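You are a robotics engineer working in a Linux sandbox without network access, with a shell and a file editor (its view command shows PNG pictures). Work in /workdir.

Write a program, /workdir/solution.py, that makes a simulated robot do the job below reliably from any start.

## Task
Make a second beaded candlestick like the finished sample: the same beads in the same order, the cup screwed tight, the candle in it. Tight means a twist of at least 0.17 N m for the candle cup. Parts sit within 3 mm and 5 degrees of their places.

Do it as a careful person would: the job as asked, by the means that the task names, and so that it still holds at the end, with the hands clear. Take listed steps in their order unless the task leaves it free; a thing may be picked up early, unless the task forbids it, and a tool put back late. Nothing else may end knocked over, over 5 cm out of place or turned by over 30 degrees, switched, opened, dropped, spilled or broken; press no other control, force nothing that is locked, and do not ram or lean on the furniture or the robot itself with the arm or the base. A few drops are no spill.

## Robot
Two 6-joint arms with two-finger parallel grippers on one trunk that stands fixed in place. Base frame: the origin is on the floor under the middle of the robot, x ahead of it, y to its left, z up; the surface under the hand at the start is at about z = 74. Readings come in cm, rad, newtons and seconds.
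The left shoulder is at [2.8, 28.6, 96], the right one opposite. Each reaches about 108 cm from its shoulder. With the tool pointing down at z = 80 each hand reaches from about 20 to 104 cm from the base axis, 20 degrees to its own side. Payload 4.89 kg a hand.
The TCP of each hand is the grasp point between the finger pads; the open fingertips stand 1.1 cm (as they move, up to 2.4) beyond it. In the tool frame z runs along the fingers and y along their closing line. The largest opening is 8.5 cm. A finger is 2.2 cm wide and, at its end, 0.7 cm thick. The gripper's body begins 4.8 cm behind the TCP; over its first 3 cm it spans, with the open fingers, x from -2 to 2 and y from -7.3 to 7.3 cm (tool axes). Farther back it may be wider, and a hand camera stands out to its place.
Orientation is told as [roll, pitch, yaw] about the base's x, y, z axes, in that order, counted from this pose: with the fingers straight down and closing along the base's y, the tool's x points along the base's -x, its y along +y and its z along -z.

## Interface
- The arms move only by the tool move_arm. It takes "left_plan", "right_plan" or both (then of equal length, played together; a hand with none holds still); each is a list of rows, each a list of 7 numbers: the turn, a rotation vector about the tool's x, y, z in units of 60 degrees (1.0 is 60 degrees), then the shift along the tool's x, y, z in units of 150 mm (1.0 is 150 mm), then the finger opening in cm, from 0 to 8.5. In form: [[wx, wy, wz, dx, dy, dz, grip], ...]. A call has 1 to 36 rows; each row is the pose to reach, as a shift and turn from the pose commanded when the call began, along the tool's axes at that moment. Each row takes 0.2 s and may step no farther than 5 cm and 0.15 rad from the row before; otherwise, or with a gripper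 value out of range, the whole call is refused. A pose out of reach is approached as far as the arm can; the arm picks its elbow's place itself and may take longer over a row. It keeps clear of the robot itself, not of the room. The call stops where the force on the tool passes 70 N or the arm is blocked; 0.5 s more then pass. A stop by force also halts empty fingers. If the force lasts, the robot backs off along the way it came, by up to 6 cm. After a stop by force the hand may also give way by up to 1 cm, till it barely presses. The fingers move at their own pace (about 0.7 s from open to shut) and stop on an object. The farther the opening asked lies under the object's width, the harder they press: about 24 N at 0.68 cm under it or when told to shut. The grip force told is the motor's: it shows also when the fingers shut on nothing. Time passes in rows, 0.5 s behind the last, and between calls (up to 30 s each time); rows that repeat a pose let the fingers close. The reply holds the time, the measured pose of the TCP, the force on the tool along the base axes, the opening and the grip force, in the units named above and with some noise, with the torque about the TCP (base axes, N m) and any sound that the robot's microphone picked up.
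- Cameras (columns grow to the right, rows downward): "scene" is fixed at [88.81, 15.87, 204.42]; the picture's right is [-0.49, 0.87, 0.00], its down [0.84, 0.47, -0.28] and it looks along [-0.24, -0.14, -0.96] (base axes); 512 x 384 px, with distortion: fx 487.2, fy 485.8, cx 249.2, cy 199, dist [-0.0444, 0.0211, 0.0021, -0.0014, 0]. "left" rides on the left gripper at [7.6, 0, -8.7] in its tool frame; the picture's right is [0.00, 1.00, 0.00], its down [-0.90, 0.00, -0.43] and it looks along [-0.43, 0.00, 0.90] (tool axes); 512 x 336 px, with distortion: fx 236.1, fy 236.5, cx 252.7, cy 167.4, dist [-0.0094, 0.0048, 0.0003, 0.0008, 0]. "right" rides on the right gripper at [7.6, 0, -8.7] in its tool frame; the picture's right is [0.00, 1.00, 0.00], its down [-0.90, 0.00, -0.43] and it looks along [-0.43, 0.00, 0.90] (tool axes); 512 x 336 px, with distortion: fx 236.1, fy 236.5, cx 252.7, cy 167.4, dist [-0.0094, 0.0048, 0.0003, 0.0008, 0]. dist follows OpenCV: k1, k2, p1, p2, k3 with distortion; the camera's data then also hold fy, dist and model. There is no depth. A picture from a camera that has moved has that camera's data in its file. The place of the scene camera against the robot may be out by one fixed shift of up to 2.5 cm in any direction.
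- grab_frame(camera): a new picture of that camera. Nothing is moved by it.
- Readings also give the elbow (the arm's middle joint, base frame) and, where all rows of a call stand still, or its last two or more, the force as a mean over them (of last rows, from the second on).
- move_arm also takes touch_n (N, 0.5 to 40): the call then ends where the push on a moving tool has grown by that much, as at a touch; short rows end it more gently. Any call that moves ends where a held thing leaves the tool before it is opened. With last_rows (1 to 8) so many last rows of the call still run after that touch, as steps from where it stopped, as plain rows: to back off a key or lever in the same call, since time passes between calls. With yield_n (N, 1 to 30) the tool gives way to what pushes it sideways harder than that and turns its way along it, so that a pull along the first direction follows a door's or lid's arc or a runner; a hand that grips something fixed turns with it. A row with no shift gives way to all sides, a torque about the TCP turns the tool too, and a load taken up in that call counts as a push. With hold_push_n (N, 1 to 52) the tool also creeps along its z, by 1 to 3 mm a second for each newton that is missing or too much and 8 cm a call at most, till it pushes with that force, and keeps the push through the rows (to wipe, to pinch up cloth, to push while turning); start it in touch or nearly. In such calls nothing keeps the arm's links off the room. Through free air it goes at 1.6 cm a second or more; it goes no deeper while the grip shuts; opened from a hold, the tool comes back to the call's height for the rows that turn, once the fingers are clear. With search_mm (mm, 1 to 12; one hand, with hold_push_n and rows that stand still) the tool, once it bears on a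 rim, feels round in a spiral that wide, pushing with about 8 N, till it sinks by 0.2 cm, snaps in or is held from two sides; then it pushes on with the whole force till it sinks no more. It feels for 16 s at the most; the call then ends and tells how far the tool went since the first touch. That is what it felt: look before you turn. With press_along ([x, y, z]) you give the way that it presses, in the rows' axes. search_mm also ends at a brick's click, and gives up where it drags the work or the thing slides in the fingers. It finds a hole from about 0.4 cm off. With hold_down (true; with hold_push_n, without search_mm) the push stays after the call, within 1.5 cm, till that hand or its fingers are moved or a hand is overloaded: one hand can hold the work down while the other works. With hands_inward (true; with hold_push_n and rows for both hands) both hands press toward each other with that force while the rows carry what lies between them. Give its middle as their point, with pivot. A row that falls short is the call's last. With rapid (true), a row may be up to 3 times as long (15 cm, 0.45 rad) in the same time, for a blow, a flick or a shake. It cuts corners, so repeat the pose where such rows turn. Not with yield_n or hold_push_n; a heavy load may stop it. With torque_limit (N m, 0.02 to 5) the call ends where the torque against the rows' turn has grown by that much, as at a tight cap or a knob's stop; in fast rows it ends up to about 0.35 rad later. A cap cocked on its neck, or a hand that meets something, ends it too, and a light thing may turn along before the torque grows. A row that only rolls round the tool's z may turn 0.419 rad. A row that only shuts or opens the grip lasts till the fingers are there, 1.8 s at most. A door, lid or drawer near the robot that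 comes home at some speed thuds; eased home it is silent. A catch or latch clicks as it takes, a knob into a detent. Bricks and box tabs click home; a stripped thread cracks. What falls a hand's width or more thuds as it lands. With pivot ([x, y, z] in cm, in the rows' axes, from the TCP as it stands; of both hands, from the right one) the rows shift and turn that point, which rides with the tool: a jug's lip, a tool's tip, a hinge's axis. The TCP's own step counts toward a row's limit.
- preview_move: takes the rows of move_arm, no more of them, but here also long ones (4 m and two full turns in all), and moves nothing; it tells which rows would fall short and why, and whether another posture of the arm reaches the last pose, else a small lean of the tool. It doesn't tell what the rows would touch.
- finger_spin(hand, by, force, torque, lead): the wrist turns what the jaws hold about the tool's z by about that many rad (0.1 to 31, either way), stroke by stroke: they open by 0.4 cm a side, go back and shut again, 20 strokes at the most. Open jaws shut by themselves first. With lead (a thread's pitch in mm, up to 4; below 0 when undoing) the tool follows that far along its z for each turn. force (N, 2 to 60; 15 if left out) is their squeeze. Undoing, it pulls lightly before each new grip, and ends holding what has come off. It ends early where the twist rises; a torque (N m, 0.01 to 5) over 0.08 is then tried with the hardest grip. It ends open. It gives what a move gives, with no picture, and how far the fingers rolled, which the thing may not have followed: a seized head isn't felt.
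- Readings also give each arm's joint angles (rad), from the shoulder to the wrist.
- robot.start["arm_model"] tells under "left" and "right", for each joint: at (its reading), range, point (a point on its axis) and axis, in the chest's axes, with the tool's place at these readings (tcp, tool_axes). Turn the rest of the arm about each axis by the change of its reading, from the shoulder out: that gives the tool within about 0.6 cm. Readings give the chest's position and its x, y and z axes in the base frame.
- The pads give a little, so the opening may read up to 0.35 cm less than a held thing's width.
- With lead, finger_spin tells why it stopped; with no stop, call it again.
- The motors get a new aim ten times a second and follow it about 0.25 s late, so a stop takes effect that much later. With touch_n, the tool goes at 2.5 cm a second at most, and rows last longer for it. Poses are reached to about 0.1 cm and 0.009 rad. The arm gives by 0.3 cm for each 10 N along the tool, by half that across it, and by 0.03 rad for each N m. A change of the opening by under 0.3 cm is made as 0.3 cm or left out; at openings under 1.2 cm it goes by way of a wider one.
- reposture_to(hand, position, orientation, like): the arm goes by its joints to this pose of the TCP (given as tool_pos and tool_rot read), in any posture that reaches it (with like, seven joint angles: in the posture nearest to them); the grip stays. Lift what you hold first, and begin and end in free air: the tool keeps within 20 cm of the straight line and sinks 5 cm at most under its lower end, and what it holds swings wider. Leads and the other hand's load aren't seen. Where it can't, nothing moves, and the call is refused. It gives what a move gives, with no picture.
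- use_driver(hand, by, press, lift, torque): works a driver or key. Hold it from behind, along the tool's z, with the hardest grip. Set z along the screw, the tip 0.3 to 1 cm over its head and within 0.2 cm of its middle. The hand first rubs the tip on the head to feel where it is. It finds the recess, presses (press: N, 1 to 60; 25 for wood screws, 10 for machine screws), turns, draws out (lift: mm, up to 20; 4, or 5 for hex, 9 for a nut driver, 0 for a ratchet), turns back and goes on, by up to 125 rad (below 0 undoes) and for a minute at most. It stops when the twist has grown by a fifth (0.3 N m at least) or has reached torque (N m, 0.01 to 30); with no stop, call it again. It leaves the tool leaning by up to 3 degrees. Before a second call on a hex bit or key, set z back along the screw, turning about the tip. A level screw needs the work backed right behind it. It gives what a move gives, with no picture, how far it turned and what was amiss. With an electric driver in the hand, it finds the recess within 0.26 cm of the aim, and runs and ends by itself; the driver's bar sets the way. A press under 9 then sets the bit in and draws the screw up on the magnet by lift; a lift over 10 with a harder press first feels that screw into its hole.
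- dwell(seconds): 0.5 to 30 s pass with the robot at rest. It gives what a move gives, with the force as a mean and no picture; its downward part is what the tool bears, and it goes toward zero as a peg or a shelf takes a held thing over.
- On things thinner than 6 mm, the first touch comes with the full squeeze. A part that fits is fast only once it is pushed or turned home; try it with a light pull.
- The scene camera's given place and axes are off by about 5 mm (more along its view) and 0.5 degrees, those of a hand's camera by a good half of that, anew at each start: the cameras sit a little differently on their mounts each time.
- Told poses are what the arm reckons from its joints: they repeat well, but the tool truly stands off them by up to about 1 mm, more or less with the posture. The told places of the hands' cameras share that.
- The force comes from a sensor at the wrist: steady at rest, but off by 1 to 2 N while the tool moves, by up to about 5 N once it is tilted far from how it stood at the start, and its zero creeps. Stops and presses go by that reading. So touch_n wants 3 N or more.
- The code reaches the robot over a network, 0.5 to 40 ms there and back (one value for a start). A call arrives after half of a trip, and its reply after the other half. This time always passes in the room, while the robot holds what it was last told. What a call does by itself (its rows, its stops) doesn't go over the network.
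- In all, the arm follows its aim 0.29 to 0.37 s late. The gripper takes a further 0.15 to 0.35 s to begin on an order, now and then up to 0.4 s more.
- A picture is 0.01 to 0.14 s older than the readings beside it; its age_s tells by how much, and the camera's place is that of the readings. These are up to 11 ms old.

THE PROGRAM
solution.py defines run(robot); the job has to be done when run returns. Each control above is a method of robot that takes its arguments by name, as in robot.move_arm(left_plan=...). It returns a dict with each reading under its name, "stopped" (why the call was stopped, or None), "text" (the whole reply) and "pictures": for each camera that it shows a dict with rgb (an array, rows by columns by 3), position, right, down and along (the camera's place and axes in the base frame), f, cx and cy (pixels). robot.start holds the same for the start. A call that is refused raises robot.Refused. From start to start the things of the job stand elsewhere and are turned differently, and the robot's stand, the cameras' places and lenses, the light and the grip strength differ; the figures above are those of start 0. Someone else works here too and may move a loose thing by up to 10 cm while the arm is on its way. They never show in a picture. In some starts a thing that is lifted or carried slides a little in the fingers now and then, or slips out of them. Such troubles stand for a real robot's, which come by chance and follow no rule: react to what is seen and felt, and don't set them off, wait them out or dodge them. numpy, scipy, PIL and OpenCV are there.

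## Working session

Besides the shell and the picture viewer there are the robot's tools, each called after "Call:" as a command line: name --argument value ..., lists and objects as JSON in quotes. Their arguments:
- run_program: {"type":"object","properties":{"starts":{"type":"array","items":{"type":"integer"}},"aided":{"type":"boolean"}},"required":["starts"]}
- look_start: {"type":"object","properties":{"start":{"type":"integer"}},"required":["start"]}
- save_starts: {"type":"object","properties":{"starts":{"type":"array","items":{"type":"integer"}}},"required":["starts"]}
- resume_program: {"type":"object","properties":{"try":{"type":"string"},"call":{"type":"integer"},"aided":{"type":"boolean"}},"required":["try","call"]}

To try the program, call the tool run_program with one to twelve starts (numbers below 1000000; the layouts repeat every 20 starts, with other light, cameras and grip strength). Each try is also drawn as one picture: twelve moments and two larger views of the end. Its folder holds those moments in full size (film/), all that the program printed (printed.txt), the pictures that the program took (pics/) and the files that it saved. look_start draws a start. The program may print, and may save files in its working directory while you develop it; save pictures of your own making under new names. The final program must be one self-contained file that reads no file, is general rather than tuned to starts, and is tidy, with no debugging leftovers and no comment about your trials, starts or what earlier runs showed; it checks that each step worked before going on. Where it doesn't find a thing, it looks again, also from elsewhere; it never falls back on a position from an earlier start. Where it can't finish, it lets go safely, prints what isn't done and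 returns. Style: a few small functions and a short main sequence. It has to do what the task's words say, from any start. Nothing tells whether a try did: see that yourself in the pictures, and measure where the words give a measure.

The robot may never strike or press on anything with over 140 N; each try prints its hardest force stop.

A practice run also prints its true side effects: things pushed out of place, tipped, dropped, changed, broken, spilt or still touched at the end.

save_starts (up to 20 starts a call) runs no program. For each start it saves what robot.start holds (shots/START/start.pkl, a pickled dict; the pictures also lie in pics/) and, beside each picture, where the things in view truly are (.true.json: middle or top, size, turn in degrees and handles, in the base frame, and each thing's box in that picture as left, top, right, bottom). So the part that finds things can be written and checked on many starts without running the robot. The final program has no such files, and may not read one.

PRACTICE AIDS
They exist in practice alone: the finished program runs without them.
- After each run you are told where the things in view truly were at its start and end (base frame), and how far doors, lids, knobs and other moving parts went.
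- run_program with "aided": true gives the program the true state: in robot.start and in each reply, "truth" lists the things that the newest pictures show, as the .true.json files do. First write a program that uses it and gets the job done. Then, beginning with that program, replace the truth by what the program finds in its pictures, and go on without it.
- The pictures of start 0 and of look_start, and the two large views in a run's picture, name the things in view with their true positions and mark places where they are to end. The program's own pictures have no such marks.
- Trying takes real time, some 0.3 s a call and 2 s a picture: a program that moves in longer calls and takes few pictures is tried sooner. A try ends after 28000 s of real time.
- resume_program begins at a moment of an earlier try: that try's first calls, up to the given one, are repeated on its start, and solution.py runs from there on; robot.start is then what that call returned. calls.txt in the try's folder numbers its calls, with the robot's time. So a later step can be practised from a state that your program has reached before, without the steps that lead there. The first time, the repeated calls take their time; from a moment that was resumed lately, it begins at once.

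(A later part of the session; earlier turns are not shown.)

```bash
cd /workdir && cat src/30_see.py src/40_arm.py
```

```text
# ---------------------------------------------------------------- finding and measuring

RING = circle(40)


def leaning(tilts, count=24):
    """Directions all round, at each of the tilts (degrees) from the vertical."""
    return [np.sin(tilt) * side + np.cos(tilt) * UP for tilt in np.radians(tilts)
            for side in circle(max(1, round(count * np.sin(tilt))))]


def surface(profile, centre, axis):
    profile = np.reshape(profile, (-1, 1, 2))
    return centre + (profile[..., :1] * RING + profile[..., 1:] * UP).reshape(-1, 3) @ frame(axis).T


def outline(view, thing, centre, axis):
    """Points on the edges that a thing shows in a view, their outward normals, and which lie on a hole."""
    sight = view.eye - centre
    pieces = sorted(thing.pieces, key=lambda piece: abs(piece[:, 1].mean() - sight @ axis))
    holes = [(r, z) for r, z in thing.holes if np.sign(z) * unit(sight - z * axis) @ axis > 0.3]
    loops = [hull(view, surface(profile, centre, axis)) for profile in pieces + holes]
    found = []
    for index, (points, pixels, normals) in enumerate(loops):
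        shown = np.ones(len(points), bool)
        covers = loops[:index] + ([] if isinstance(thing, Stick) else loops[index + 1:len(pieces)])
        for _, rim, outward in covers if index < len(pieces) else []:
            shown &= (pixels @ outward[::3].T - dot(rim, outward)[::3]).max(1) > 1.5
        found.append((points[shown], normals[shown], np.full(shown.sum(), index >= len(pieces))))
    return [np.concatenate(column) for column in zip(*found)]


def hull(view, cloud):
    """Evenly spaced points round a cloud as a view shows it, their pixels and their outward normals."""
    flat = view.pixels(cloud)
    loop = cv2.convexHull(flat.astype(np.float32), returnPoints=False)[:, 0]
    loop = np.append(loop, loop[0])
    sides = np.diff(flat[loop], axis=0)
    length = np.append(0, np.cumsum(norm(sides, axis=1)))
    marks = np.arange(0, length[-1], max(1.5, length[-1] / 300))
    points = np.stack([np.interp(marks, length, column) for column in cloud[loop].T], 1)
    return points, view.pixels(points), unit(sides)[np.searchsorted(length, marks, "right") - 1, ::-1] * (1, -1)


def edges(view, colour, pixels, normals, holes, reach):
    """How far along each normal the likeliest edge lies, and how clear it is (0 to 1)."""
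    offsets = np.arange(-reach - 1.25, reach + 1.26, 0.25)
    line = pixels[:, None] + offsets[:, None] * normals[:, None]
    strip = sum(sample(view.rgb, line + side * normals[:, None, ::-1] * (1, -1)) for side in (-1.2, -0.4, 0.4, 1.2)) / 4
    like = view.likeness[colour]
    colour_ends = (sample(like, line - 2 * normals[:, None]) - sample(like, line + 2 * normals[:, None]))[:, 3:-3]
    rows, offsets = np.arange(len(pixels)), offsets[3:-3]
    lighter = (strip[:, 6:] - strip[:, :-6]).sum(-1) > 0

    def peak(values, favour):
        slope = norm(values[:, 6:] - values[:, :-6], axis=-1) * (lighter | ~holes[:, None])
        best = np.argmax((slope * favour)[:, 2:-2], 1) + 2
        before, here, after = (slope[rows, best + k] for k in (-2, 0, 2))
        shift = 0.25 * (before - after) / np.minimum(before - 2 * here + after, -1e-6)
        return offsets[best] + shift.clip(-0.5, 0.5), here * (np.abs(shift) < 1.5)

    rough, strength = peak(strip, np.exp(-0.5 * (offsets / reach) ** 2) * (0.3 + colour_ends.clip(0) * ~holes[:, None]))
    fine, _ = peak(strip ** 2.2, np.abs(offsets - rough[:, None]) < 0.9)
    return fine, np.minimum(strength / (6 + 0.07 * strip.mean((1, 2))), 1) ** 2


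def misfit(view, thing, centre, axis, reach):
    """The outline's points in view, how their pixels move as they do, their errors and their weights."""
    points, normals, holes = outline(view, thing, centre, axis)
    pixels = view.pixels(points)
    shown = sample(view.clear, pixels) > 0.9
    shown[:1] |= not shown.any()
    points, normals, holes, pixels = points[shown], normals[shown], holes[shown], pixels[shown]
    error, clarity = edges(view, thing.colour, pixels, normals, holes, reach)
    slopes = dot(view.pixels(points + 0.001 * np.eye(3)[:, None]) - pixels, normals).T / 0.001
    return points, slopes, error, clarity / (1 + (3 * error / reach) ** 2) ** 2


def fit(views, thing, spread, axis=None, reaches=(7, 6, 5, 4, 3, 2, 2, 2)):
    """Centre and axis that lay the outline on the views' edges. spread: how far x, y, z and the lean may be off."""
    centre, axis = thing.centre, thing.axis if axis is None else axis
    spread, moved = np.append(spread, spread[3]), np.zeros(5)
    sideways = frame(axis)[:, :2]
    for reach in reaches:
        prior = 1 / ((spread * reach / 2) ** 2 + moved ** 2 / 4)
        matrix, pull = np.diag(prior), -prior * moved
        for view in views:
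            points, slopes, error, weight = misfit(view, thing, centre, axis, reach)
            rows = np.hstack([slopes, np.cross(points - centre, slopes) @ sideways])
            matrix, pull = matrix + rows.T * weight @ rows / 2, pull + rows.T @ (weight * error) / 2
        step = np.linalg.solve(matrix, pull)
        centre, axis, moved = centre + step[:3], turn(sideways @ step[3:]) @ axis, moved + step
    return centre, axis


def contrast(view, like, mask, thing, centre, axis, shifts):
    """How well a thing's outline, moved by each of the shifts, encloses a patch of its colour (up to 1)."""
    points, normals, holes = outline(view, thing, centre, axis)
    pixels, normals = view.pixels(points[~holes]), normals[~holes]
    inner, outer = pixels - 1.5 * normals, pixels + 2 * normals
    moves = (view.pixels(centre + shifts) - view.pixels(centre))[:, None]
    return ((sample(like, inner + moves) - sample(like, outer + moves)) * sample(mask, outer + moves)).mean(1)


def grid(span, step):
    steps = np.arange(-span, span + step / 2, step)
    return np.stack(np.meshgrid(steps, steps, 0, indexing="ij"), -1)[:, :, 0]


def without(view, things, first=0):
    """The view's clear pixels, less those of the things, from the given piece of each on."""
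    mask = view.clear.copy()
    for thing in things:
        for piece in thing.pieces[first:]:
            view.cover(mask, surface(piece, thing.centre, thing.axis))
    return mask


def spot(view, thing, around, span, sticks=()):
    """Places (score, centre, axis) near a point where a view seems to show the thing at rest, the best first."""
    mask = without(view, sticks, 0 if thing.colour in ("yellow", "orange", "cream", "white", "black") else 1)
    like = cv2.GaussianBlur(view.likeness[thing.colour] * mask, (0, 0), 0.8)
    plane = grid(span, 0.3) + (*around[:2], BOARD + 1)
    flat = view.at(like, plane)
    blobs = cv2.GaussianBlur(flat, (0, 0), thing.radius * 2) - cv2.GaussianBlur(flat, (0, 0), thing.radius * 4)
    peaks = (blobs == cv2.dilate(blobs, np.ones((7, 7)))) & (blobs > 0.08)
    shifts = grid(max(0.8, min(thing.top, 3) / 2 + thing.radius / 4), 0.15).reshape(-1, 3)
    shape = Thing(thing.name, thing.colour, thing.pieces[:1]) if isinstance(thing, Stick) else thing
    places = []
    for peak in plane[peaks][np.argsort(-blobs[peaks])[:5]]:
        trials = []
        for axis in leaning(thing.rests, 6 if thing.is_bead else 24):
            height = TABLE if isinstance(thing, Stick) else (TABLE + BOARD) / 2 + thing.depth(axis)
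            seen = max(height, peak[2])
            centre = view.eye + (peak - view.eye) * (seen - view.eye[2]) / (peak[2] - view.eye[2])
            centre[2] = height
            scores = contrast(view, like, mask, shape, centre, axis, shifts) - 0.04 * thing.top * (axis[2] < 1)
            trials.append((scores.max(), centre + shifts[scores.argmax()], axis))
        places.append(max(trials, key=lambda trial: trial[0]))
    return sorted(places, key=lambda place: -place[0])


def borne_out(view, thing):
    """The share of a thing's outline that lies on edges of the view."""
    weights = misfit(view, thing, thing.centre, thing.axis, 3)[3]
    return weights.sum() / max(len(weights), 15)


def measure(views, thing, spread):
    """Set a thing's centre and axis to what suits the views best, whichever way it leans."""
    def evidence(centre, axis, reach=3):
        return sum((misfit(view, thing, centre, axis, reach)[3] - 0.35).sum() for view in views)

    first = fit(views, thing, spread)
    others = [max(leaning([tilt]), key=lambda axis: evidence(first[0], axis, 6))
              for tilt in range(0, max(thing.rests) + 1, 18)]
    poses = [fit(views, thing, (*spread[:3], 0.2), axis) for axis in others]
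    best = max(poses, key=lambda pose: evidence(*pose))
    thing.centre, thing.axis = best if evidence(*best) > evidence(*first) + 4 else first
    if thing.is_bead and thing.axis[2] < 0:
        thing.axis = -thing.axis


def calibrate(views, stick):
    """The error of a hand camera's mount, from views of the stick out of different poses."""
    total = np.zeros(9)
    prior = 1 / np.array([0.3] * 3 + [0.007] * 3 + [2, 2, 0.01]) ** 2
    for reach in (9, 9, 7, 7, 5, 4, 3, 2.5, 2, 2, 2):
        matrix, pull = np.diag(prior), -prior * total
        for view in views:
            points, slopes, error, weight = misfit(view, stick, stick.centre, UP, reach)
            rows = np.hstack([-slopes @ view.axes, -np.cross(points - view.eye, slopes) @ view.axes, slopes])
            matrix, pull = matrix + rows.T * weight @ rows, pull + rows.T @ (weight * error)
        step = np.linalg.solve(matrix, pull)
        total, stick.centre = total + step, stick.centre + step[6:]
        for view in views:
            view.remount(step[:6])
    return total[:6]


def shown_at(views, part, centre):
    """How well the best of the views shows an upright part at a place (up to 1), by its colour and its width."""
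    scores = []
    for view in views:
        toward = unit((view.eye - centre) * (1, 1, 0))
        side, like = np.cross(UP, toward), view.likeness[part.colour] * view.clear
        face = [centre + 0.45 * part.width * (np.cos(a) * toward + np.sin(a) * side) + UP * up * part.top
                for a in np.linspace(-1, 1, 7) for up in (0, 0.25, 0.5)]
        flanks = [centre + side * s * (part.width / 2 + 0.35) for s in (-1, 1)]
        scores.append(view.at(like, np.array(face)).mean() - 0.4 * view.at(like, np.array(flanks)).mean())
    return max(scores)


def read_beads(views, centre, beads):
    """The full stack of beads, from the foot up, that suits the views best; None if they leave a bead in doubt."""
    @lru_cache(maxsize=None)
    def score(part, level):
        return shown_at(views, part, centre + UP * (level + part.seat))

    stacks, full = [(0.0, 1.0, Stick.DOME, [])], []
    while stacks:
        stacks = [(total + part.rise * score(part, level), min(least, score(part, level)),
                   round(level + part.rise, 2), parts + [part])
                  for total, least, level, parts in stacks for part in beads if part not in parts]
        stacks.sort(key=lambda stack: -stack[0] / (stack[2] - Stick.DOME))
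        full += [stack for stack in stacks if 0.4 < Stick.TIP - stack[2] <= 1.5]
        stacks = [stack for stack in stacks if Stick.TIP - stack[2] > 1.5][:10]
    _, least, _, parts = max(full, key=lambda stack: stack[0], default=(0, 0, 0, None))
    return parts if least > 0.25 else None

# ---------------------------------------------------------------- arms

def finger_reach(opening):
    """How far the fingertips stand beyond the TCP; they swing on an arc."""
    return 1.1 + 5.7 * (np.sqrt(1 - (opening / 11.43 - 0.1045) ** 2) - 0.768)


def hand_balls(opening):
    """Balls (x, y, z, radius) in the tool frame that cover the hand; the first twelve are the fingers."""
    half, tip = opening / 2, finger_reach(opening)
    fingers = [(x, s * (half + r), tip - back, r + 0.1) for s in (-1, 1) for x in (-0.6, 0.6)
               for back, r in ((0.5, 0.4), (1.5, 0.65), (2.8, 0.7))]
    links = [(0, s * y, z, r) for s in (-1, 1)
             for y, z, r in ((half + 1.8, tip - 5, 1.6), (half / 2 + 4, -4.6, 1.9), (5.2, -7, 2.1), (2, -7.6, 2.4))]
    wrist = [(0, 0, z, 4.2) for z in (-12, -16, -20, -24, -27.5)]
    return np.array(fingers + links + wrist + [(8.3, 0, -10, 2.1), (5.5, 0, -11.6, 1), (-4, 0, -10, 2.7)])


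def finger_hulls(opening):
    """Convex clouds in the tool frame that cover what the hand's camera sees of the hand."""
    half, tip = opening / 2, finger_reach(opening)
    pad = [(1.15, half, tip), (1.15, half + 0.8, tip), (1.15, half, tip - 3.8), (1.4, half + 2.2, tip - 3)]
    link = [(1.4, half + 0.2, tip - 3.8), (1.6, half + 2.2, tip - 2.8), (2, half / 2 + 5.5, -3.5), (2, 7.3, -6),
            (2, half / 2, -4.6)]
    palm = [(2, y, z) for y in (-7, 7) for z in (-5.4, -7)]
    return [np.concatenate([np.multiply(cloud, (x, y, 1)) for x in (-1, 1)]) for y in (-1, 1) for cloud in (pad, link, palm)]


def gap_to(balls, obstacles):
    """Least gap between balls (..., n, 4) and upright cylinders (x, y, radius, top)."""
    side = norm(balls[..., None, :2] - obstacles[:, :2], axis=-1) - obstacles[:, 2]
    over = balls[..., 2:3] - obstacles[:, 3]
    gap = np.hypot(np.maximum(side, 0), np.maximum(over, 0)) + np.minimum(np.maximum(side, over), 0)
    return (gap - balls[..., 3:]).min((-1, -2))


class Arm:
    """Kinematics, clearance and moves of one arm. pos and rot are the pose that it was last told."""

    def __init__(self, robot, name):
        self.robot, self.name, self.side = robot, name, 1 if name == "left" else -1
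        model = robot.start["arm_model"][name]
        point = np.array(model["point"] + [model["tcp"]]) + robot.start["chest position"]
        self.base, self.limits = point[0], np.array(model["range"])[[0, 1, 3, 4, 5, 6]]
        self.across = (point[[1, 4, 5]] - point[0]) @ model["axis"][1]
        self.upper, self.fore = norm(np.cross(point[[3, 4]] - point[[1, 3]], model["axis"][1]), axis=1)
        self.knuckle, self.tool = np.abs(np.array(model["axis"][5:]) @ (point[7] - point[5]))
        self.opening, self.mount = OPEN, None       # mount: the camera's error, once it is known
        self.take(robot.start, stopped=True)
        self.release()

    def take(self, reply, stopped):
        """Note a reply. After a stop the arm's aim is where it stands."""
        self.reply = reply
        pos = np.array(reply[self.name + "_tool_pos"], float)
        rot = Rotation.from_euler("xyz", reply[self.name + "_tool_rot"]).as_matrix() @ TOOL_DOWN
        self.measured = pos, rot
        share = 1 if stopped else 0.15
        if stopped:
            self.pos, self.rot = pos, rot
        self.pos = self.pos + share * (pos - self.pos)
        self.rot = turn(share * rotvec(rot @ self.rot.T)) @ self.rot

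    def reading(self, what):
        return np.array(self.reply[f"{self.name}_{what}"])

    def snap(self):
        """A view from the hand's camera, with the fingers blanked."""
        view = View(self.robot.grab_frame(camera=self.name)["pictures"][self.name])
        if self.mount is not None:
            view.remount(self.mount)
        pos, rot = self.measured
        for cloud in finger_hulls(self.reading("grip_width")):
            view.cover(view.clear, pos + cloud @ rot.T)
        return view

    def hold(self, part):
        """Note how a part sits in the hand: its centre (offset) and its axis (stem) in the tool frame."""
        pos, rot = self.measured
        self.held, self.offset, self.stem = part, (part.centre - pos) @ rot, part.axis @ rot
        self.load = part.balls()
        self.load[:, :3] = (self.load[:, :3] - pos) @ rot

    def carry_along(self):
        """Put the held part where the hand now has it."""
        pos, rot = self.measured
        self.held.centre, self.held.axis = pos + rot @ self.offset, rot @ self.stem

    def release(self):
        self.held, self.load, self.picked_at = None, np.zeros((0, 4)), None

    def grips(self, part):
        return abs(self.reading("grip_width") - part.width + 0.1) < 0.35 and self.reading("grasp_force") > 5

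    def azimuth(self, point):
        return np.arctan2(point[1] - self.base[1], point[0] - self.base[0])

    def joints(self, pos, rot):
        """Joint angles for tool poses, with the elbow up; NaN where out of reach or near a limit."""
        x, z = rot[..., 0], rot[..., 2]
        wrist = pos - self.tool * z - self.base
        with np.errstate(invalid="ignore"):
            azimuth = np.arctan2(wrist[..., 1], wrist[..., 0]) - np.arcsin(self.across[2] / norm(wrist[..., :2], axis=-1))
            out = np.stack([np.cos(azimuth), np.sin(azimuth), 0 * azimuth], -1)
            across = np.cross(UP, out)
            knuckle = unit(np.cross(z, across))
            wrist = wrist - self.knuckle * knuckle
            far, high = dot(wrist, out), wrist[..., 2]
            elbow = np.arccos((far ** 2 + high ** 2 - self.upper ** 2 - self.fore ** 2) / (2 * self.upper * self.fore))
        shoulder = np.arctan2(far, high) - np.arctan2(self.fore * np.sin(elbow), self.upper + self.fore * np.cos(elbow))
        q = np.stack([-self.side * azimuth, shoulder, elbow,
                      shoulder + elbow + np.arctan2(knuckle[..., 2], dot(knuckle, out)),
                      np.arccos(np.clip(-self.side * dot(z, across), -1, 1)),
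                      -self.side * np.arctan2(dot(np.cross(x, knuckle), z), -dot(x, knuckle))], -1)
        good = ((q > self.limits[:, 0] + 0.08) & (q < self.limits[:, 1] - 0.08)).all(-1)
        return np.where((good & (elbow > 0.2) & (np.sin(q[..., 4]) > 0.35))[..., None], q, np.nan)

    def links(self, q):
        """Tool positions, tool rotations and balls that cover the arm, for rows of joint angles."""
        q = q.T[..., None]
        out = np.concatenate([np.cos(q[0]), -self.side * np.sin(q[0]), 0 * q[0]], 1)
        across = np.cross(UP, out)

        def leaning(angle):
            return np.sin(angle) * out + np.cos(angle) * UP

        elbow = self.base + self.upper * leaning(q[1])
        wrist = elbow + self.fore * leaning(q[1] + q[2])
        knuckle = leaning(q[1] + q[2] - q[3] + np.pi / 2)
        z = np.sin(q[4]) * np.cross(across, knuckle) - self.side * np.cos(q[4]) * across
        x = -np.cos(q[5]) * knuckle + self.side * np.sin(q[5]) * np.cross(z, knuckle)
        upper, fore, hand = (across * a for a in self.across)
        centres = [self.base + upper + t * (elbow - self.base) for t in (0.5, 0.75, 1)]
        centres += [elbow + fore + t * (wrist - elbow) for t in np.linspace(0, 1, 8)]
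        centres += [wrist + fore + t * (hand - fore) for t in (-0.25, 0.5)]
        centres += [wrist + hand + t * knuckle for t in (-2, 2, 6)]
        radii = np.broadcast_to(np.array([7] * 4 + [5] * 8 + [4.4] * 4)[:, None], (len(x), 16, 1))
        return (wrist + hand + self.knuckle * knuckle + self.tool * z, np.stack([x, np.cross(z, x), z], -1),
                np.concatenate([np.stack(centres, 1), radii], -1))

    def clearance(self, q, obstacles, opening=None):
        """Least gap of arm, hand and load to the obstacles; behind the fingers also to the table and the trunk."""
        pos, rot, arm = self.links(q)
        local = np.concatenate([self.load, hand_balls(self.opening if opening is None else opening)])
        hand = np.repeat(local[None], len(q), 0)
        hand[..., :3] = pos[:, None] + local[:, :3] @ rot.transpose(0, 2, 1)
        balls = np.concatenate([hand, arm], 1)
        body = balls[:, len(self.load) + 12:]
        floor = (body[..., 2] - body[..., 3]).min(1) - TABLE - 1.0
        trunk = (np.maximum(hand[..., 0] - 23, hand[..., 2] - 92) - hand[..., 3]).min(1)
        return np.minimum(gap_to(balls, obstacles), np.minimum(floor, trunk))

    def rate(self, pos, rot, obstacles, opening=None, margin=1.0):
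        """Cost of each pose, from the way there and the lack of room; infinite if it can't be taken."""
        q = self.joints(pos, rot)
        cost, good = np.full(len(q), np.inf), np.isfinite(q[:, 0])
        if good.any():
            gap = self.clearance(q[good], obstacles, opening)
            cramped = np.maximum(0, 1 - gap / (margin + 2)) + np.maximum(0, 0.5 - q[good, 2])
            way = np.abs(q[good] - self.angles()).max(1)
            cost[good] = np.where(gap > margin, 0.3 * way + cramped + 0.1 * np.abs(q[good, 5]), np.inf)
        return cost

    def angles(self):
        return self.reading("joint angles")[[0, 1, 3, 4, 5, 6]]

    def follow(self, positions, rotations, **options):
        """Go through the poses, one for each row. Tells whether the last one was reached without a stop."""
        while len(positions):
            turns = rotvec(self.rot.T @ rotations[:36])
            count = np.argmax(np.append(norm(turns, axis=1) > 2.9, True))
            rows = [[*(w / np.radians(60)), *((p - self.pos) @ self.rot / 15), self.opening]
                    for w, p in zip(turns[:count], positions)]
            reply = self.robot.move_arm(**{self.name + "_plan": np.array(rows).tolist()}, **options)
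            self.pos, self.rot = positions[count - 1], rotations[count - 1]
            stopped = bool(reply["stopped"]) or norm(reply[self.name + "_tool_pos"] - self.pos) > 0.6
            self.take(reply, stopped)
            if stopped:
                return False
            positions, rotations = positions[count:], rotations[count:]
        return True

    def line(self, pos, rot=None, step=2.5, hold=0, **options):
        """Move the TCP straight, in rows of at most step."""
        swing = np.zeros(3) if rot is None else rotvec(rot @ self.rot.T)
        count = int(max(norm(pos - self.pos) / step, norm(swing) / 0.12)) + 1
        share = np.minimum(np.arange(1, count + hold + 1) / count, 1)[:, None]
        return self.follow(self.pos + share * (pos - self.pos), turn(share * swing) @ self.rot, **options)

    def grip(self, opening):
        self.opening = opening
        self.line(self.pos)
        return float(self.reading("grip_width"))

    def ladder(self, q):
        """Joint angles that raise the tool straight up by 2 cm a rung; beyond its reach the arm rises from the shoulder."""
        pos, rot, _ = self.links(q[None])
        rungs = [q]
        for rung in self.joints(pos + np.arange(2, 35, 2)[:, None] * UP, rot):
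            rungs.append(rung if np.abs(rung - rungs[-1]).max() < 0.3 else rungs[-1] - (0, 0.025, 0, 0.025, 0, 0))
        return rungs

    def route(self, goal, obstacles):
        """Joint angles, row by row, of the shortest clear way, raised at either end as far as needed."""
        start = self.joints(self.pos, self.rot)
        start = start if np.isfinite(start[0]) else self.angles()
        up, down = self.ladder(start), self.ladder(goal)
        best, best_gap = None, -np.inf
        wanted = min(2.0, self.clearance(np.array([start, goal]), obstacles).min() - 0.1)
        lifts = (0, 2, 4, 7, 11, 17)
        for first, last in sorted(((a, b) for a in lifts for b in lifts), key=sum):
            path = np.concatenate([up[:first + 1], np.linspace(up[first], down[last], 60), down[last::-1]])
            pos, rot, _ = self.links(path)
            steps = np.maximum(norm(np.diff(pos, axis=0), axis=1) / 4.2,
                               norm(rotvec(rot[1:] @ rot[:-1].transpose(0, 2, 1)), axis=1) / 0.135)
            done = np.append(0, np.cumsum(steps + 1e-9))
            pace = np.repeat([0.4] + [1.0] * int(done[-1]) + [0.6, 0.2], 2)
            marks = done[-1] * np.cumsum(pace) / pace.sum()
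            path = np.stack([np.interp(marks, done, angle) for angle in path.T], 1)
            sag = min(pos[0, 2], pos[-1, 2], TABLE + 12) - pos[:, 2].min()
            gap = min(self.clearance(path, obstacles).min(), 2.5 - 3 * sag)
            if gap > best_gap:
                best, best_gap = path[1::2], gap
            if gap >= wanted:
                break
        if best_gap < min(wanted - 0.5, 0.5):
            raise Failed(f"no clear way for the {self.name} arm")
        return best

    def travel(self, pos, rot, obstacles, opening=None):
        """Go to a pose through free air."""
        goal = self.joints(pos, rot)
        if not np.isfinite(goal[0]):
            raise Failed(f"a pose is out of the {self.name} arm's reach")
        self.opening = self.opening if opening is None else opening
        path = np.concatenate([self.route(goal, obstacles), [goal] * SETTLE])
        if not self.follow(*self.links(path)[:2]):
            raise Failed(f"the {self.name} arm was stopped on its way")
```

```bash
cd /workdir && cat src/50_bench.py src/60_job.py
```

```text
# ---------------------------------------------------------------- the table

YAWS = turn(np.radians(np.arange(0, 360, 7.5))[:, None] * UP)
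STANCES = np.array([swing(UP, lean) @ yaw @ TOOL_DOWN for lean in leaning((0, 15, 30, 45)) for yaw in YAWS[::2]])
WIDE, NEAR, SIDE, AHEAD = (-2, 0, 33), (6, 0, 8), (-3, 0, 13), (0, 0, 4.5)     # a view's target in the tool frame
VIVID = ("red", "orange", "pink", "purple", "teal", "green")


def lookouts(scene):
    """Points all over the mat, which the scene camera shows; the first two lie in its halves, the third between them."""
    plane = grid(75, 1) + (65, 10, TABLE)
    mat = cv2.morphologyEx(np.uint8(scene.at(scene.likeness["mat"], plane) > 0.5), cv2.MORPH_OPEN, np.ones((3, 3)))
    if mat.sum() < 300:
        raise Failed("the mat is not in sight")
    patch = cv2.connectedComponents(cv2.dilate(mat, np.ones((7, 7))))[1] * mat
    points = plane[patch == np.bincount(patch[mat > 0]).argmax()]
    middle, (first, second), angle = cv2.minAreaRect(np.float32(points[:, :2]))
    axes = turn(np.radians(angle + 90 * (second > first)) * UP)
    return [(*middle, TABLE) + axes @ (along, across, 0) for along, across in
            ((-18, 0), (18, 0), (0, 0), (-32, -14), (-32, 14), (0, 18), (32, 14), (32, -14), (0, -18))]


def is_beaded(view, centre):
    """Whether bright colours stand over a foot; None if the view doesn't show enough of its stem."""
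    stem = centre + np.linspace(Stick.DOME, Stick.TIP, 40)[:, None] * UP + 0.7 * circle(8)[:, None]
    shown = view.at(view.clear, stem).mean()
    vivid = view.at(view.clear * sum(view.likeness[colour] for colour in VIVID), stem).mean()
    return bool(vivid > 0.2 * shown) if shown > 0.6 else None


class Bench:
    """The table as it was last seen, and the arm that is at work on it."""

    def __init__(self, robot):
        self.arms = [Arm(robot, name) for name in ("left", "right")]
        self.arm, self.wide = self.arms[0], None
        self.beads, self.cup, self.candle = kit()
        self.loose = self.beads + [self.cup, self.candle]
        self.sticks = self.stick, self.sample = Stick("foot"), Stick("sample", 1.95, 28)
        self.lookouts = []

    def obstacles(self, *skip):
        """Cylinders that the arm at work keeps clear of. Till the sticks are found, one covers all the table."""
        cylinders = [(*arm.pos[:2], 12, 150) for arm in self.arms if arm is not self.arm]
        if self.stick.centre is None:
            return np.array(cylinders + [(0, 0, 200, TABLE + self.sample.top)])
        return np.array(cylinders + [cylinder for thing in [*self.sticks, *self.loose] for cylinder in (
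            () if thing.centre is None or thing in skip or thing is self.arm.held else thing.cylinders())])

    def park(self):
        """Draw the arm at work back and up, to its own side."""
        arm = self.arm
        azimuth = arm.azimuth(self.lookouts[2]) + arm.side * 0.9
        arm.travel(arm.base + turn(azimuth * UP) @ (44, 0, 16), turn(azimuth * UP) @ TOOL_DOWN, self.obstacles())

    def use(self, arm):
        if arm is not self.arm:
            self.park()
            self.arm = arm

    def work_at(self, point, shunned=()):
        """Set the arm to work that best reaches a point and the stick; its camera is calibrated the first time."""
        self.use(min(self.arms, key=lambda arm: 6 * shunned.count(arm) + (arm is not self.arm) + max(
            apart(point, arm.base) - 5, apart(self.stick.centre, arm.base), 76)))
        if self.arm.mount is None:
            self.calibrate()

    def look(self, target, local, yaw=None, pitch=0):
        """A view with the target at a place in the tool frame: from above, or as near a yaw and pitch as can be."""
        arm, places = self.arm, target - STANCES @ local
        off = np.arccos(np.minimum(-STANCES[:, 2, 2], 1))
        if yaw is not None:
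            wanted = turn((arm.azimuth(target) + np.radians(yaw)) * UP) @ turn((0, -np.radians(pitch), 0)) @ TOOL_DOWN
            off = off / 2 * (pitch == 0) + norm(rotvec(STANCES @ wanted.T), axis=1)
        best = cheapest(arm.rate(places, STANCES, self.obstacles(), OPEN) + 3 * off, "pose to look from")
        arm.travel(places[best], STANCES[best], self.obstacles(), OPEN)
        return arm.snap()

    def look_at_side(self, stick, yaw):
        """A view of a stick from the side, and where it shows the foot."""
        view = self.look(stick.centre + 12 * UP, SIDE, yaw, 30)
        self.follow_sticks(view)
        foot = Thing(stick.name, stick.colour, stick.pieces[:1])
        foot.centre = stick.centre
        return view, fit([view], foot, (0.5, 0.5, 0.05, 0.001))[0]

    def find_sticks(self):
        """Look the mat over for the two brass feet, the bare one and the sample's, and for the loose parts."""
        views, feet, points = [], {False: [], True: [], None: []}, list(self.lookouts)
        while points:
            point = points.pop(0)
            self.use(min(self.arms, key=lambda arm: max(apart(point, arm.base), 70) + (arm is not self.arm)))
            views.append(self.look(point, WIDE, 110 * (len(views) // 3) or None))
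            for score, centre, _ in spot(views[-1], self.stick, point, 45):
                if score > 0.33 and views[-1].on_mat(centre):
                    feet[is_beaded(views[-1], centre)].append((score, *centre))
            if len(views) > 1 and feet[False] and feet[True]:
                self.stick.centre, self.sample.centre = (np.array(max(feet[beaded])[1:]) for beaded in (False, True))
                return [self.notice(view) for view in views]
            if len(views) in (2, 4, 6):
                known = np.reshape(feet[False] + feet[True], (-1, 4))[:, 1:]
                points[:0] = [np.array(place[1:]) for place in sorted(feet[None], reverse=True)
                              if (apart(known, place[1:]) > 5).all()][:1]
        raise Failed("the bare foot and the sample were not both found")

    def follow_sticks(self, view):
        """Note where a stick now stands if the view shows that it was moved. Tells whether one was."""
        moved = False
        for stick, other in (self.sticks, self.sticks[::-1]):
            places = [centre for score, centre, _ in spot(view, stick, stick.centre, 16)
                      if score > 0.3 and apart(centre, stick.centre) < apart(centre, other.centre)]
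            if places and apart(places[0], stick.centre) > 1.5:
                stick.centre, moved = places[0], True
        return moved

    def calibrate(self):
        """Find the error of the hand camera's mount from five views of the stick."""
        for _ in range(4):
            views = []
            for yaw, pitch in ((0, 0), (0, -30), (-90, 0), (0, 30), (90, 0)):
                views.append(self.look(self.stick.centre + self.stick.top * UP, AHEAD, yaw, pitch))
                if self.follow_sticks(views[-1]):
                    break
            else:
                mount = calibrate(views, self.stick)
                if min(borne_out(view, self.stick) for view in views) > 0.4:
                    self.arm.mount = mount
                    return
        raise Failed("the foot could not be measured")

    def read_sample(self):
        """The sample's beads from the foot up, once two sides of it read alike."""
        self.work_at(self.sample.centre)
        readings = []
        for yaw in (0, -45, 45, -90, 90, 20, -20):
            view, centre = self.look_at_side(self.sample, yaw)
            readings.append(read_beads([view], centre, self.beads))
            if readings[-1] and readings[-1] in readings[:-1]:
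                return readings[-1]
        raise Failed("the sample's beads could not be read")

    def notice(self, view, doubted=()):
        """Bring the places of things up to date from a wide view. Each place goes to the part that suits it best."""
        self.wide, places = view, []
        self.follow_sticks(view)
        clear = without(view, self.sticks)
        for part in self.loose:
            if part.score and view.at(clear, part.centre + (part.radius + 0.5) * circle(12)).min() < 0.5:
                places.append((part.score, part, part.centre, part.axis))
            usual = 0.75 if part.is_bead and part.colour != "black" else 0.5
            places += [(score / usual * (1 if view.on_mat(centre) else 0.6), part, centre, axis)
                       for score, centre, axis in spot(view, part, view.eye, 55, self.sticks)
                       if sum(other is part and apart(place, centre) < 2 for other, place in doubted) < 2]
            part.score = 0.0
        for score, part, centre, axis in sorted(places, key=lambda place: -place[0]):
            taken = any(other.score and apart(other.centre, centre) < 1.8 for other in self.loose)
            if score > 0.4 and not part.score and not taken:
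                part.score, part.centre, part.axis = score, centre, axis

    def locate(self, part, shunned):
        """Look for a part, where it was and then all over the mat, till a near view bears it out. Gives that view."""
        doubted, points = [], [part.centre] * 2 * (part.centre is not None) + self.lookouts * 2
        for count, point in enumerate(points):
            yaw = 110 * (count + len(shunned)) or None
            target = part.centre if part.score else point
            self.work_at(target, shunned)
            self.notice(self.look(target, WIDE, yaw), doubted)
            if not part.score or apart(part.centre, target) > 12:
                continue
            view = self.look(part.centre + max(0, part.top * part.axis[2] - 1.5) * UP, NEAR, yaw)
            for score, part.centre, part.axis in spot(view, part, part.centre, 4, self.sticks)[:1]:
                measure([view], part, (0.4, 0.4, 0.3, 0.1))
                if score > 0.25 and borne_out(view, part) > 0.4:
                    return view
            doubted.append((part, part.centre))
            part.score = 0.0
        raise Failed(f"the {part.name} was not found")

    def free_places(self, near):
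        """The best places on bare mat: near a point, well away from tall things and in easy reach from above."""
        points = grid(40, 2).reshape(-1, 3) + (*near[:2], TABLE)
        patch = np.concatenate([radius * circle(16) for radius in (1, 2.5, 4, 5)])
        mat = cv2.blur(self.wide.likeness["mat"], (5, 5)) * self.wide.clear
        points = points[self.wide.at(mat, points[:, None] + patch).min(1) > 0.5]
        tall = np.array([cylinder[:2] for cylinder in self.obstacles() if cylinder[3] > TABLE + 6])
        room = norm(points[:, None, :2] - tall, axis=-1).min(1)
        strain = np.abs(apart(points, self.arm.base) - 58)
        cost = apart(points, near) + 4 * np.maximum(strain - 18, 0) + 3 * np.maximum(18 - room, 0)
        return list(islice((point for point in points[np.argsort(cost)] if np.isfinite(
            self.arm.rate(point + 2.4 * UP, YAWS[::4] @ TOOL_DOWN, self.obstacles(), OPEN)).sum() > 3), 25))

    def shows_on_stick(self, part, height):
        """Whether a look from one side or another shows the part on the stick, with its centre at a height."""
        for yaw in (0, 60, -60):
            view, centre = self.look_at_side(self.stick, yaw)
            if shown_at([view], part, centre + height * UP) > 0.3:
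                return True
        return False


# ---------------------------------------------------------------- handling

GRASPS = np.array([yaw @ turn((0, pitch, 0)) @ TOOL_DOWN
                   for yaw in YAWS for pitch in np.radians(np.arange(-60, 61, 7.5)) for _ in range(3)])
ASIDE = np.resize((0, -0.55, 0.55), len(GRASPS))    # how far the pads' middle lies beside the point of contact
PLAY = 1.1                                          # how much wider than a part the fingers open
LIFT = 4 * UP
AIMS = ((6.5, 2.5, 3.0), (1.5, -1.0, 3.0))          # the stick's top from the held part's end, in the tool frame
SEARCH = np.concatenate([[(0, 0, 0)], 0.15 * circle(6), 0.3 * circle(12)])


def grasps(part, view):
    """TCP places and costs of all the grasps of a part; the view shows the boards and pegs under the fingertips."""
    axis = part.axis @ GRASPS
    if part.is_bead:
        axis = axis * np.where(axis[:, 2:] > 0, -1, 1)
    edge = ASIDE[:, None] + np.linspace(-1.1, 1.1, 5)
    overhang = -(edge * axis[:, :1]).min(1)
    level = 0 * overhang if part.is_bead else part.grip_level + overhang + 0.75 * np.maximum(-axis[:, 2], 0)
    contact = part.centre + level[:, None] * part.axis
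    sides = np.outer((-1, 1), part.width / 2 + np.array([0.45, 0.85, 1.25])).reshape(-1, 1)
    tips = contact[:, None, None] + edge[..., None, None] * GRASPS[:, None, None, :, 0] + (
        sides * GRASPS[:, None, :, 1] + 0.5 * GRASPS[:, None, :, 2])[:, None]
    under = tips * (1, 1, 0) + TABLE * UP
    floor = np.where(view.at(view.likeness["mat"], under) > 0.5, TABLE, BOARD)
    depth = np.minimum(0.5 + (tips[..., 2] - floor - 0.15).min((1, 2)) / -GRASPS[:, 2, 2], 0.75)
    pegs = view.at(view.likeness["wood"], under + (PEG - TABLE - 0.3) * UP).mean((1, 2))
    pitch, lean = np.arccos(np.minimum(-GRASPS[:, 2, 2], 1)), np.arccos(np.clip(-axis[:, 2], -1, 1))
    skew = np.abs(axis[:, 1])
    drop = np.maximum(part.bottom + overhang - depth * axis[:, 2] - level, 0)
    local = np.stack([ASIDE, 0 * ASIDE, np.maximum(depth, 0.3) - finger_reach(part.width)], 1)
    body = hand_balls(part.width + PLAY)[12:]
    room = (dot(body[:, :3] + local[:, None], axis[:, None]) - body[:, 3]).min(1) + level - part.bottom
    cost = (4 * (0.75 - depth) + 6 * np.maximum(0.3 - depth, 0) + 15 * pegs + 0.6 * np.abs(ASIDE) + 4 * skew
            + pitch ** 2 + 3 * (pitch > 0.01) * (part.axis[2] == 1) + np.where(room > 1.3, lean ** 2 + 2 * drop, 7))
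    rounded = part.is_bead and part.top > 0.75 * part.radius and part.top < part.radius
    cost[(skew > (0.6 if rounded else 0.15)) | (lean > 2)] = np.inf
    return contact + (GRASPS @ local[..., None])[..., 0], cost


def best_grasp(bench, part, view, failed):
    """The best grasp that the arm can come to and lift from, unlike those that failed: its rotation, place and start."""
    places, cost = grasps(part, view)
    starts = places - (3.3 + part.top) * GRASPS[..., 2]
    for rot in failed:
        cost += 2 * np.maximum(0, np.abs(GRASPS[..., 1] @ rot[:, 1]) - 0.8) / 0.2
    cost[np.isnan(bench.arm.joints(places, GRASPS)[:, 0])] = np.inf
    some = np.argsort(cost)[:min(600, np.isfinite(cost).sum())]
    cost = cost[some] + sum(bench.arm.rate(poses[some], GRASPS[some], bench.obstacles(part), part.width + PLAY, 0.1)
                            for poses in (places, starts, places + LIFT)) / 2
    best = some[cheapest(cost, f"grasp of the {part.name}")]
    return GRASPS[best], places[best], starts[best]


def settle(part, slack):
    """Take a part that leans by less than slack degrees as upright, on the mat or a board if it is that near."""
    if part.axis[2] > np.cos(np.radians(slack)):
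        part.axis, floor = UP, part.centre[2] + part.bottom
        nearest = min((TABLE, BOARD), key=lambda height: abs(height + 0.1 - floor))
        part.centre = part.centre + (nearest - floor) * UP * (abs(nearest + 0.1 - floor) < 0.3)


def pick_up(bench, part, shunned, failed):
    """Find a part, measure it from two places, grip it, see how it sits in the fingers and lift it."""
    views = [bench.locate(part, shunned)]
    arm, slack = bench.arm, 7 + 3 * len(failed)
    for _ in range(3):
        settle(part, slack)
        rot, place, start = best_grasp(bench, part, views[0], failed)
        if len(views) > 1 and norm(start - arm.pos) < 1.5 and norm(rotvec(rot @ arm.rot.T)) < 0.3:
            break
        arm.travel(start, rot, bench.obstacles(), part.width + PLAY)
        views.append(arm.snap())
        measure(views, part, (0.3, 0.3, 0.3, 0.1))
        if min(borne_out(view, part) for view in views) < 0.4:
            raise Failed(f"the {part.name} is not where it was seen")
    else:
        settle(part, slack)
        rot, place, start = best_grasp(bench, part, views[0], failed)
        arm.travel(start, rot, bench.obstacles())
    failed.append(rot)
    arm.line(start, rot)
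    arrived = arm.line(place, step=0.4, hold=1, touch_n=5) or norm(arm.pos - place) < 0.25
    if arrived:
        arm.grip(0)
    if not (arrived and arm.grips(part)):
        arm.grip(part.width + PLAY)
        arm.line(start)
        raise Failed(f"the {part.name} was not gripped")
    part.centre = part.centre - (part.centre - arm.measured[0]) @ rot[:, 1] * rot[:, 1]
    part.centre, part.axis = fit([arm.snap()], part, (0.12, 0.12, 0.04, 0.01))
    arm.hold(part)
    arm.picked_at = arm.pos, arm.rot
    arm.line(arm.pos + LIFT, step=1)


def let_go(arm, way):
    """Open the fingers a little and draw them back from the part."""
    part = arm.held
    arm.carry_along()
    arm.release()
    arm.grip(part.width + PLAY)
    arm.line(arm.pos - way * arm.rot[:, 2], step=1.5)


def resting_pose(bench):
    """A pose that puts the held part on free mat: upright if the grasp allows, else as it lay, its top toward the arm.
    Where no place is free, the pose in which it was picked up."""
    arm, part = bench.arm, bench.arm.held
    stem = -arm.stem if part.is_bead and arm.stem[2] > 0 else arm.stem
    points = bench.free_places(part.centre)
    for rots in (YAWS @ swing(arm.rot @ stem, UP) @ arm.rot, YAWS @ arm.rot):
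        for point in points:
            places = point + part.depth(rots[0] @ stem) * UP - rots @ arm.offset
            cost = 4 * (rots @ stem) @ unit((point - arm.base) * (1, 1, 0)) + sum(
                arm.rate(places + shift, rots, bench.obstacles(), part.width + PLAY, 0.1)
                for shift in (0, LIFT, -(3.3 + part.top) * rots[..., 2]))
            if np.isfinite(cost).any():
                return places[np.argmin(cost)], rots[np.argmin(cost)]
    return arm.picked_at


def set_down(bench):
    arm, (place, rot) = bench.arm, resting_pose(bench)
    arm.travel(place + LIFT, rot, bench.obstacles())
    if arm.line(place + 0.8 * UP, step=0.5, touch_n=5):
        arm.line(place - 0.3 * UP, step=0.15, touch_n=3.5)
    let_go(arm, 3.3 + arm.held.top)


def aim(bench):
    """Hover over the stick, measure its top and the held part, and give the TCP's place at which the two meet."""
    arm, part, stick = bench.arm, bench.arm.held, bench.stick
    rots, end = YAWS @ TOOL_DOWN, arm.offset + part.bottom * arm.stem
    for attempt in range(4):
        top = stick.centre + stick.top * UP
        cost = sum(arm.rate(top - rots @ (end + shift), rots, bench.obstacles(stick)) for shift in (*AIMS, (0, 0, -3)))
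        rot = rots[cheapest(cost + attempt * (rots[..., 0] @ arm.rot[:, 0]), "pose over the stick")]
        views = []
        for shift in AIMS:
            arm.travel(top - rot @ (end + shift), rot, bench.obstacles())
            views.append(arm.snap())
            arm.carry_along()
            part.centre, part.axis = fit(views[-1:], part, (0.04, 0.04, 0.2, 0.03))
            views[-1].clear = without(views[-1], [part])
            if bench.follow_sticks(views[-1]):
                break
        else:
            centre, axis = fit(views, stick, (0.4, 0.4, 0.05, 0.005))
            if min(borne_out(view, stick) for view in views) > 0.35:
                stick.centre = (centre + stick.top * axis) * (1, 1, 0) + TABLE * UP
                arm.hold(part)
                if part.axis[2] < np.cos(np.radians(8)):
                    raise Failed(f"the {part.name} has turned in the fingers")
                return stick.centre + stick.top * UP - arm.rot @ (arm.offset + part.bottom * arm.stem)
    raise Failed("the stick could not be measured")


def feel(arm, meet, depth):
    """Let the held part down to a depth under a place, or till it touches. Gives the depth that it came to."""
    arm.line(meet * (1, 1, 0) + arm.pos * UP, hold=1)
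    arm.line(meet + 0.5 * UP, step=0.4, touch_n=4) and arm.line(meet - depth * UP, step=0.15, hold=1, touch_n=4)
    if not arm.grips(arm.held):
        raise Failed(f"the {arm.held.name} slipped out of the fingers")
    return meet[2] - arm.measured[0][2]


def feel_on(arm, meet, depth, enough):
    """Try place after place round the aim till the held part sinks deep enough."""
    for offset in SEARCH:
        if feel(arm, meet + offset, depth) > enough:
            return
        arm.line(arm.pos + 0.6 * UP)
    arm.line(arm.pos + 2.5 * UP)
    raise Failed(f"the {arm.held.name} did not go on")


def thread_bead(bench, meet):
    """Put the bead on the rod, take it down as far as the hand can go and let it slide home."""
    arm, stick = bench.arm, bench.stick
    feel_on(arm, meet, 1.3, 0.9)
    way = min(stick.top - stick.level - 0.2, 5.5)
    arm.line(arm.pos + (meet[2] - way - arm.pos[2]) * UP, step=0.4, touch_n=6)
    let_go(arm, way + 3)


def screw_cup(bench, meet):
    """Set the cup on the rod's end, which it is once it sinks deeper than beside its hole, and screw it tight."""
    arm = bench.arm
    rim = feel(arm, meet + 0.55 * arm.rot[:, 1], 1.0)
    arm.line(arm.pos + 0.6 * UP)
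    feel_on(arm, meet, rim + 0.9, rim + 0.22)
    arm.release()
    tight = False
    for _ in range(4):
        reply = arm.robot.finger_spin(hand=arm.name, by=31, force=15, torque=0.33, lead=1.0)
        arm.take(reply, stopped=True)
        tight = "rose to the torque" in reply["text"]
        if tight:
            break
    arm.grip(bench.cup.width + 2)
    arm.line(arm.pos + 5 * UP, step=1.5)
    if not tight:
        raise Failed("the cup did not come tight")


def set_candle(bench, meet):
    """Lower the candle into the cup till it stands on the cup's floor."""
    arm = bench.arm
    feel_on(arm, meet, 2.5, 1.5)
    let_go(arm, 6.5)


def recover(bench):
    """After a step that failed: set down what is still held, or note where it was lost."""
    arm = bench.arm
    if arm.held and arm.grips(arm.held):
        set_down(bench)
    elif arm.held:
        arm.carry_along()
        arm.held.centre[2], arm.held.score = TABLE + 1, 0.0
        arm.release()


def add(bench, part, put_on):
    """Fetch a part and put it on the stick, till it is seen to sit there. One that isn't upright is stood up first."""
    shunned, failed = [], []
    for _ in range(10):
        try:
            recover(bench)
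            pick_up(bench, part, shunned, failed)
            if bench.arm.rot[2, 2] > -0.999 or bench.arm.stem[2] > -0.995:
                continue
            put_on(bench, aim(bench))
            if bench.shows_on_stick(part, bench.stick.seat(part)):
                bench.loose.remove(part)
                return bench.stick.add(part)
            part.centre, part.score = bench.stick.centre, 0.0
        except Failed as trouble:
            print(f"Trying again: {trouble}.")
            shunned.append(bench.arm)
    raise Failed(f"the {part.name} is not on the stick")


def run(robot):
    bench = Bench(robot)
    try:
        bench.lookouts = lookouts(View(robot.start["pictures"]["scene"]))
        bench.use(bench.arms[1])
        bench.find_sticks()
        for part in bench.read_sample():
            add(bench, part, thread_bead)
        add(bench, bench.cup, screw_cup)
        add(bench, bench.candle, set_candle)
        print("Done.")
    except Failed as trouble:
        print(f"Not done: {trouble}.")
    recover(bench)
    bench.park()
```

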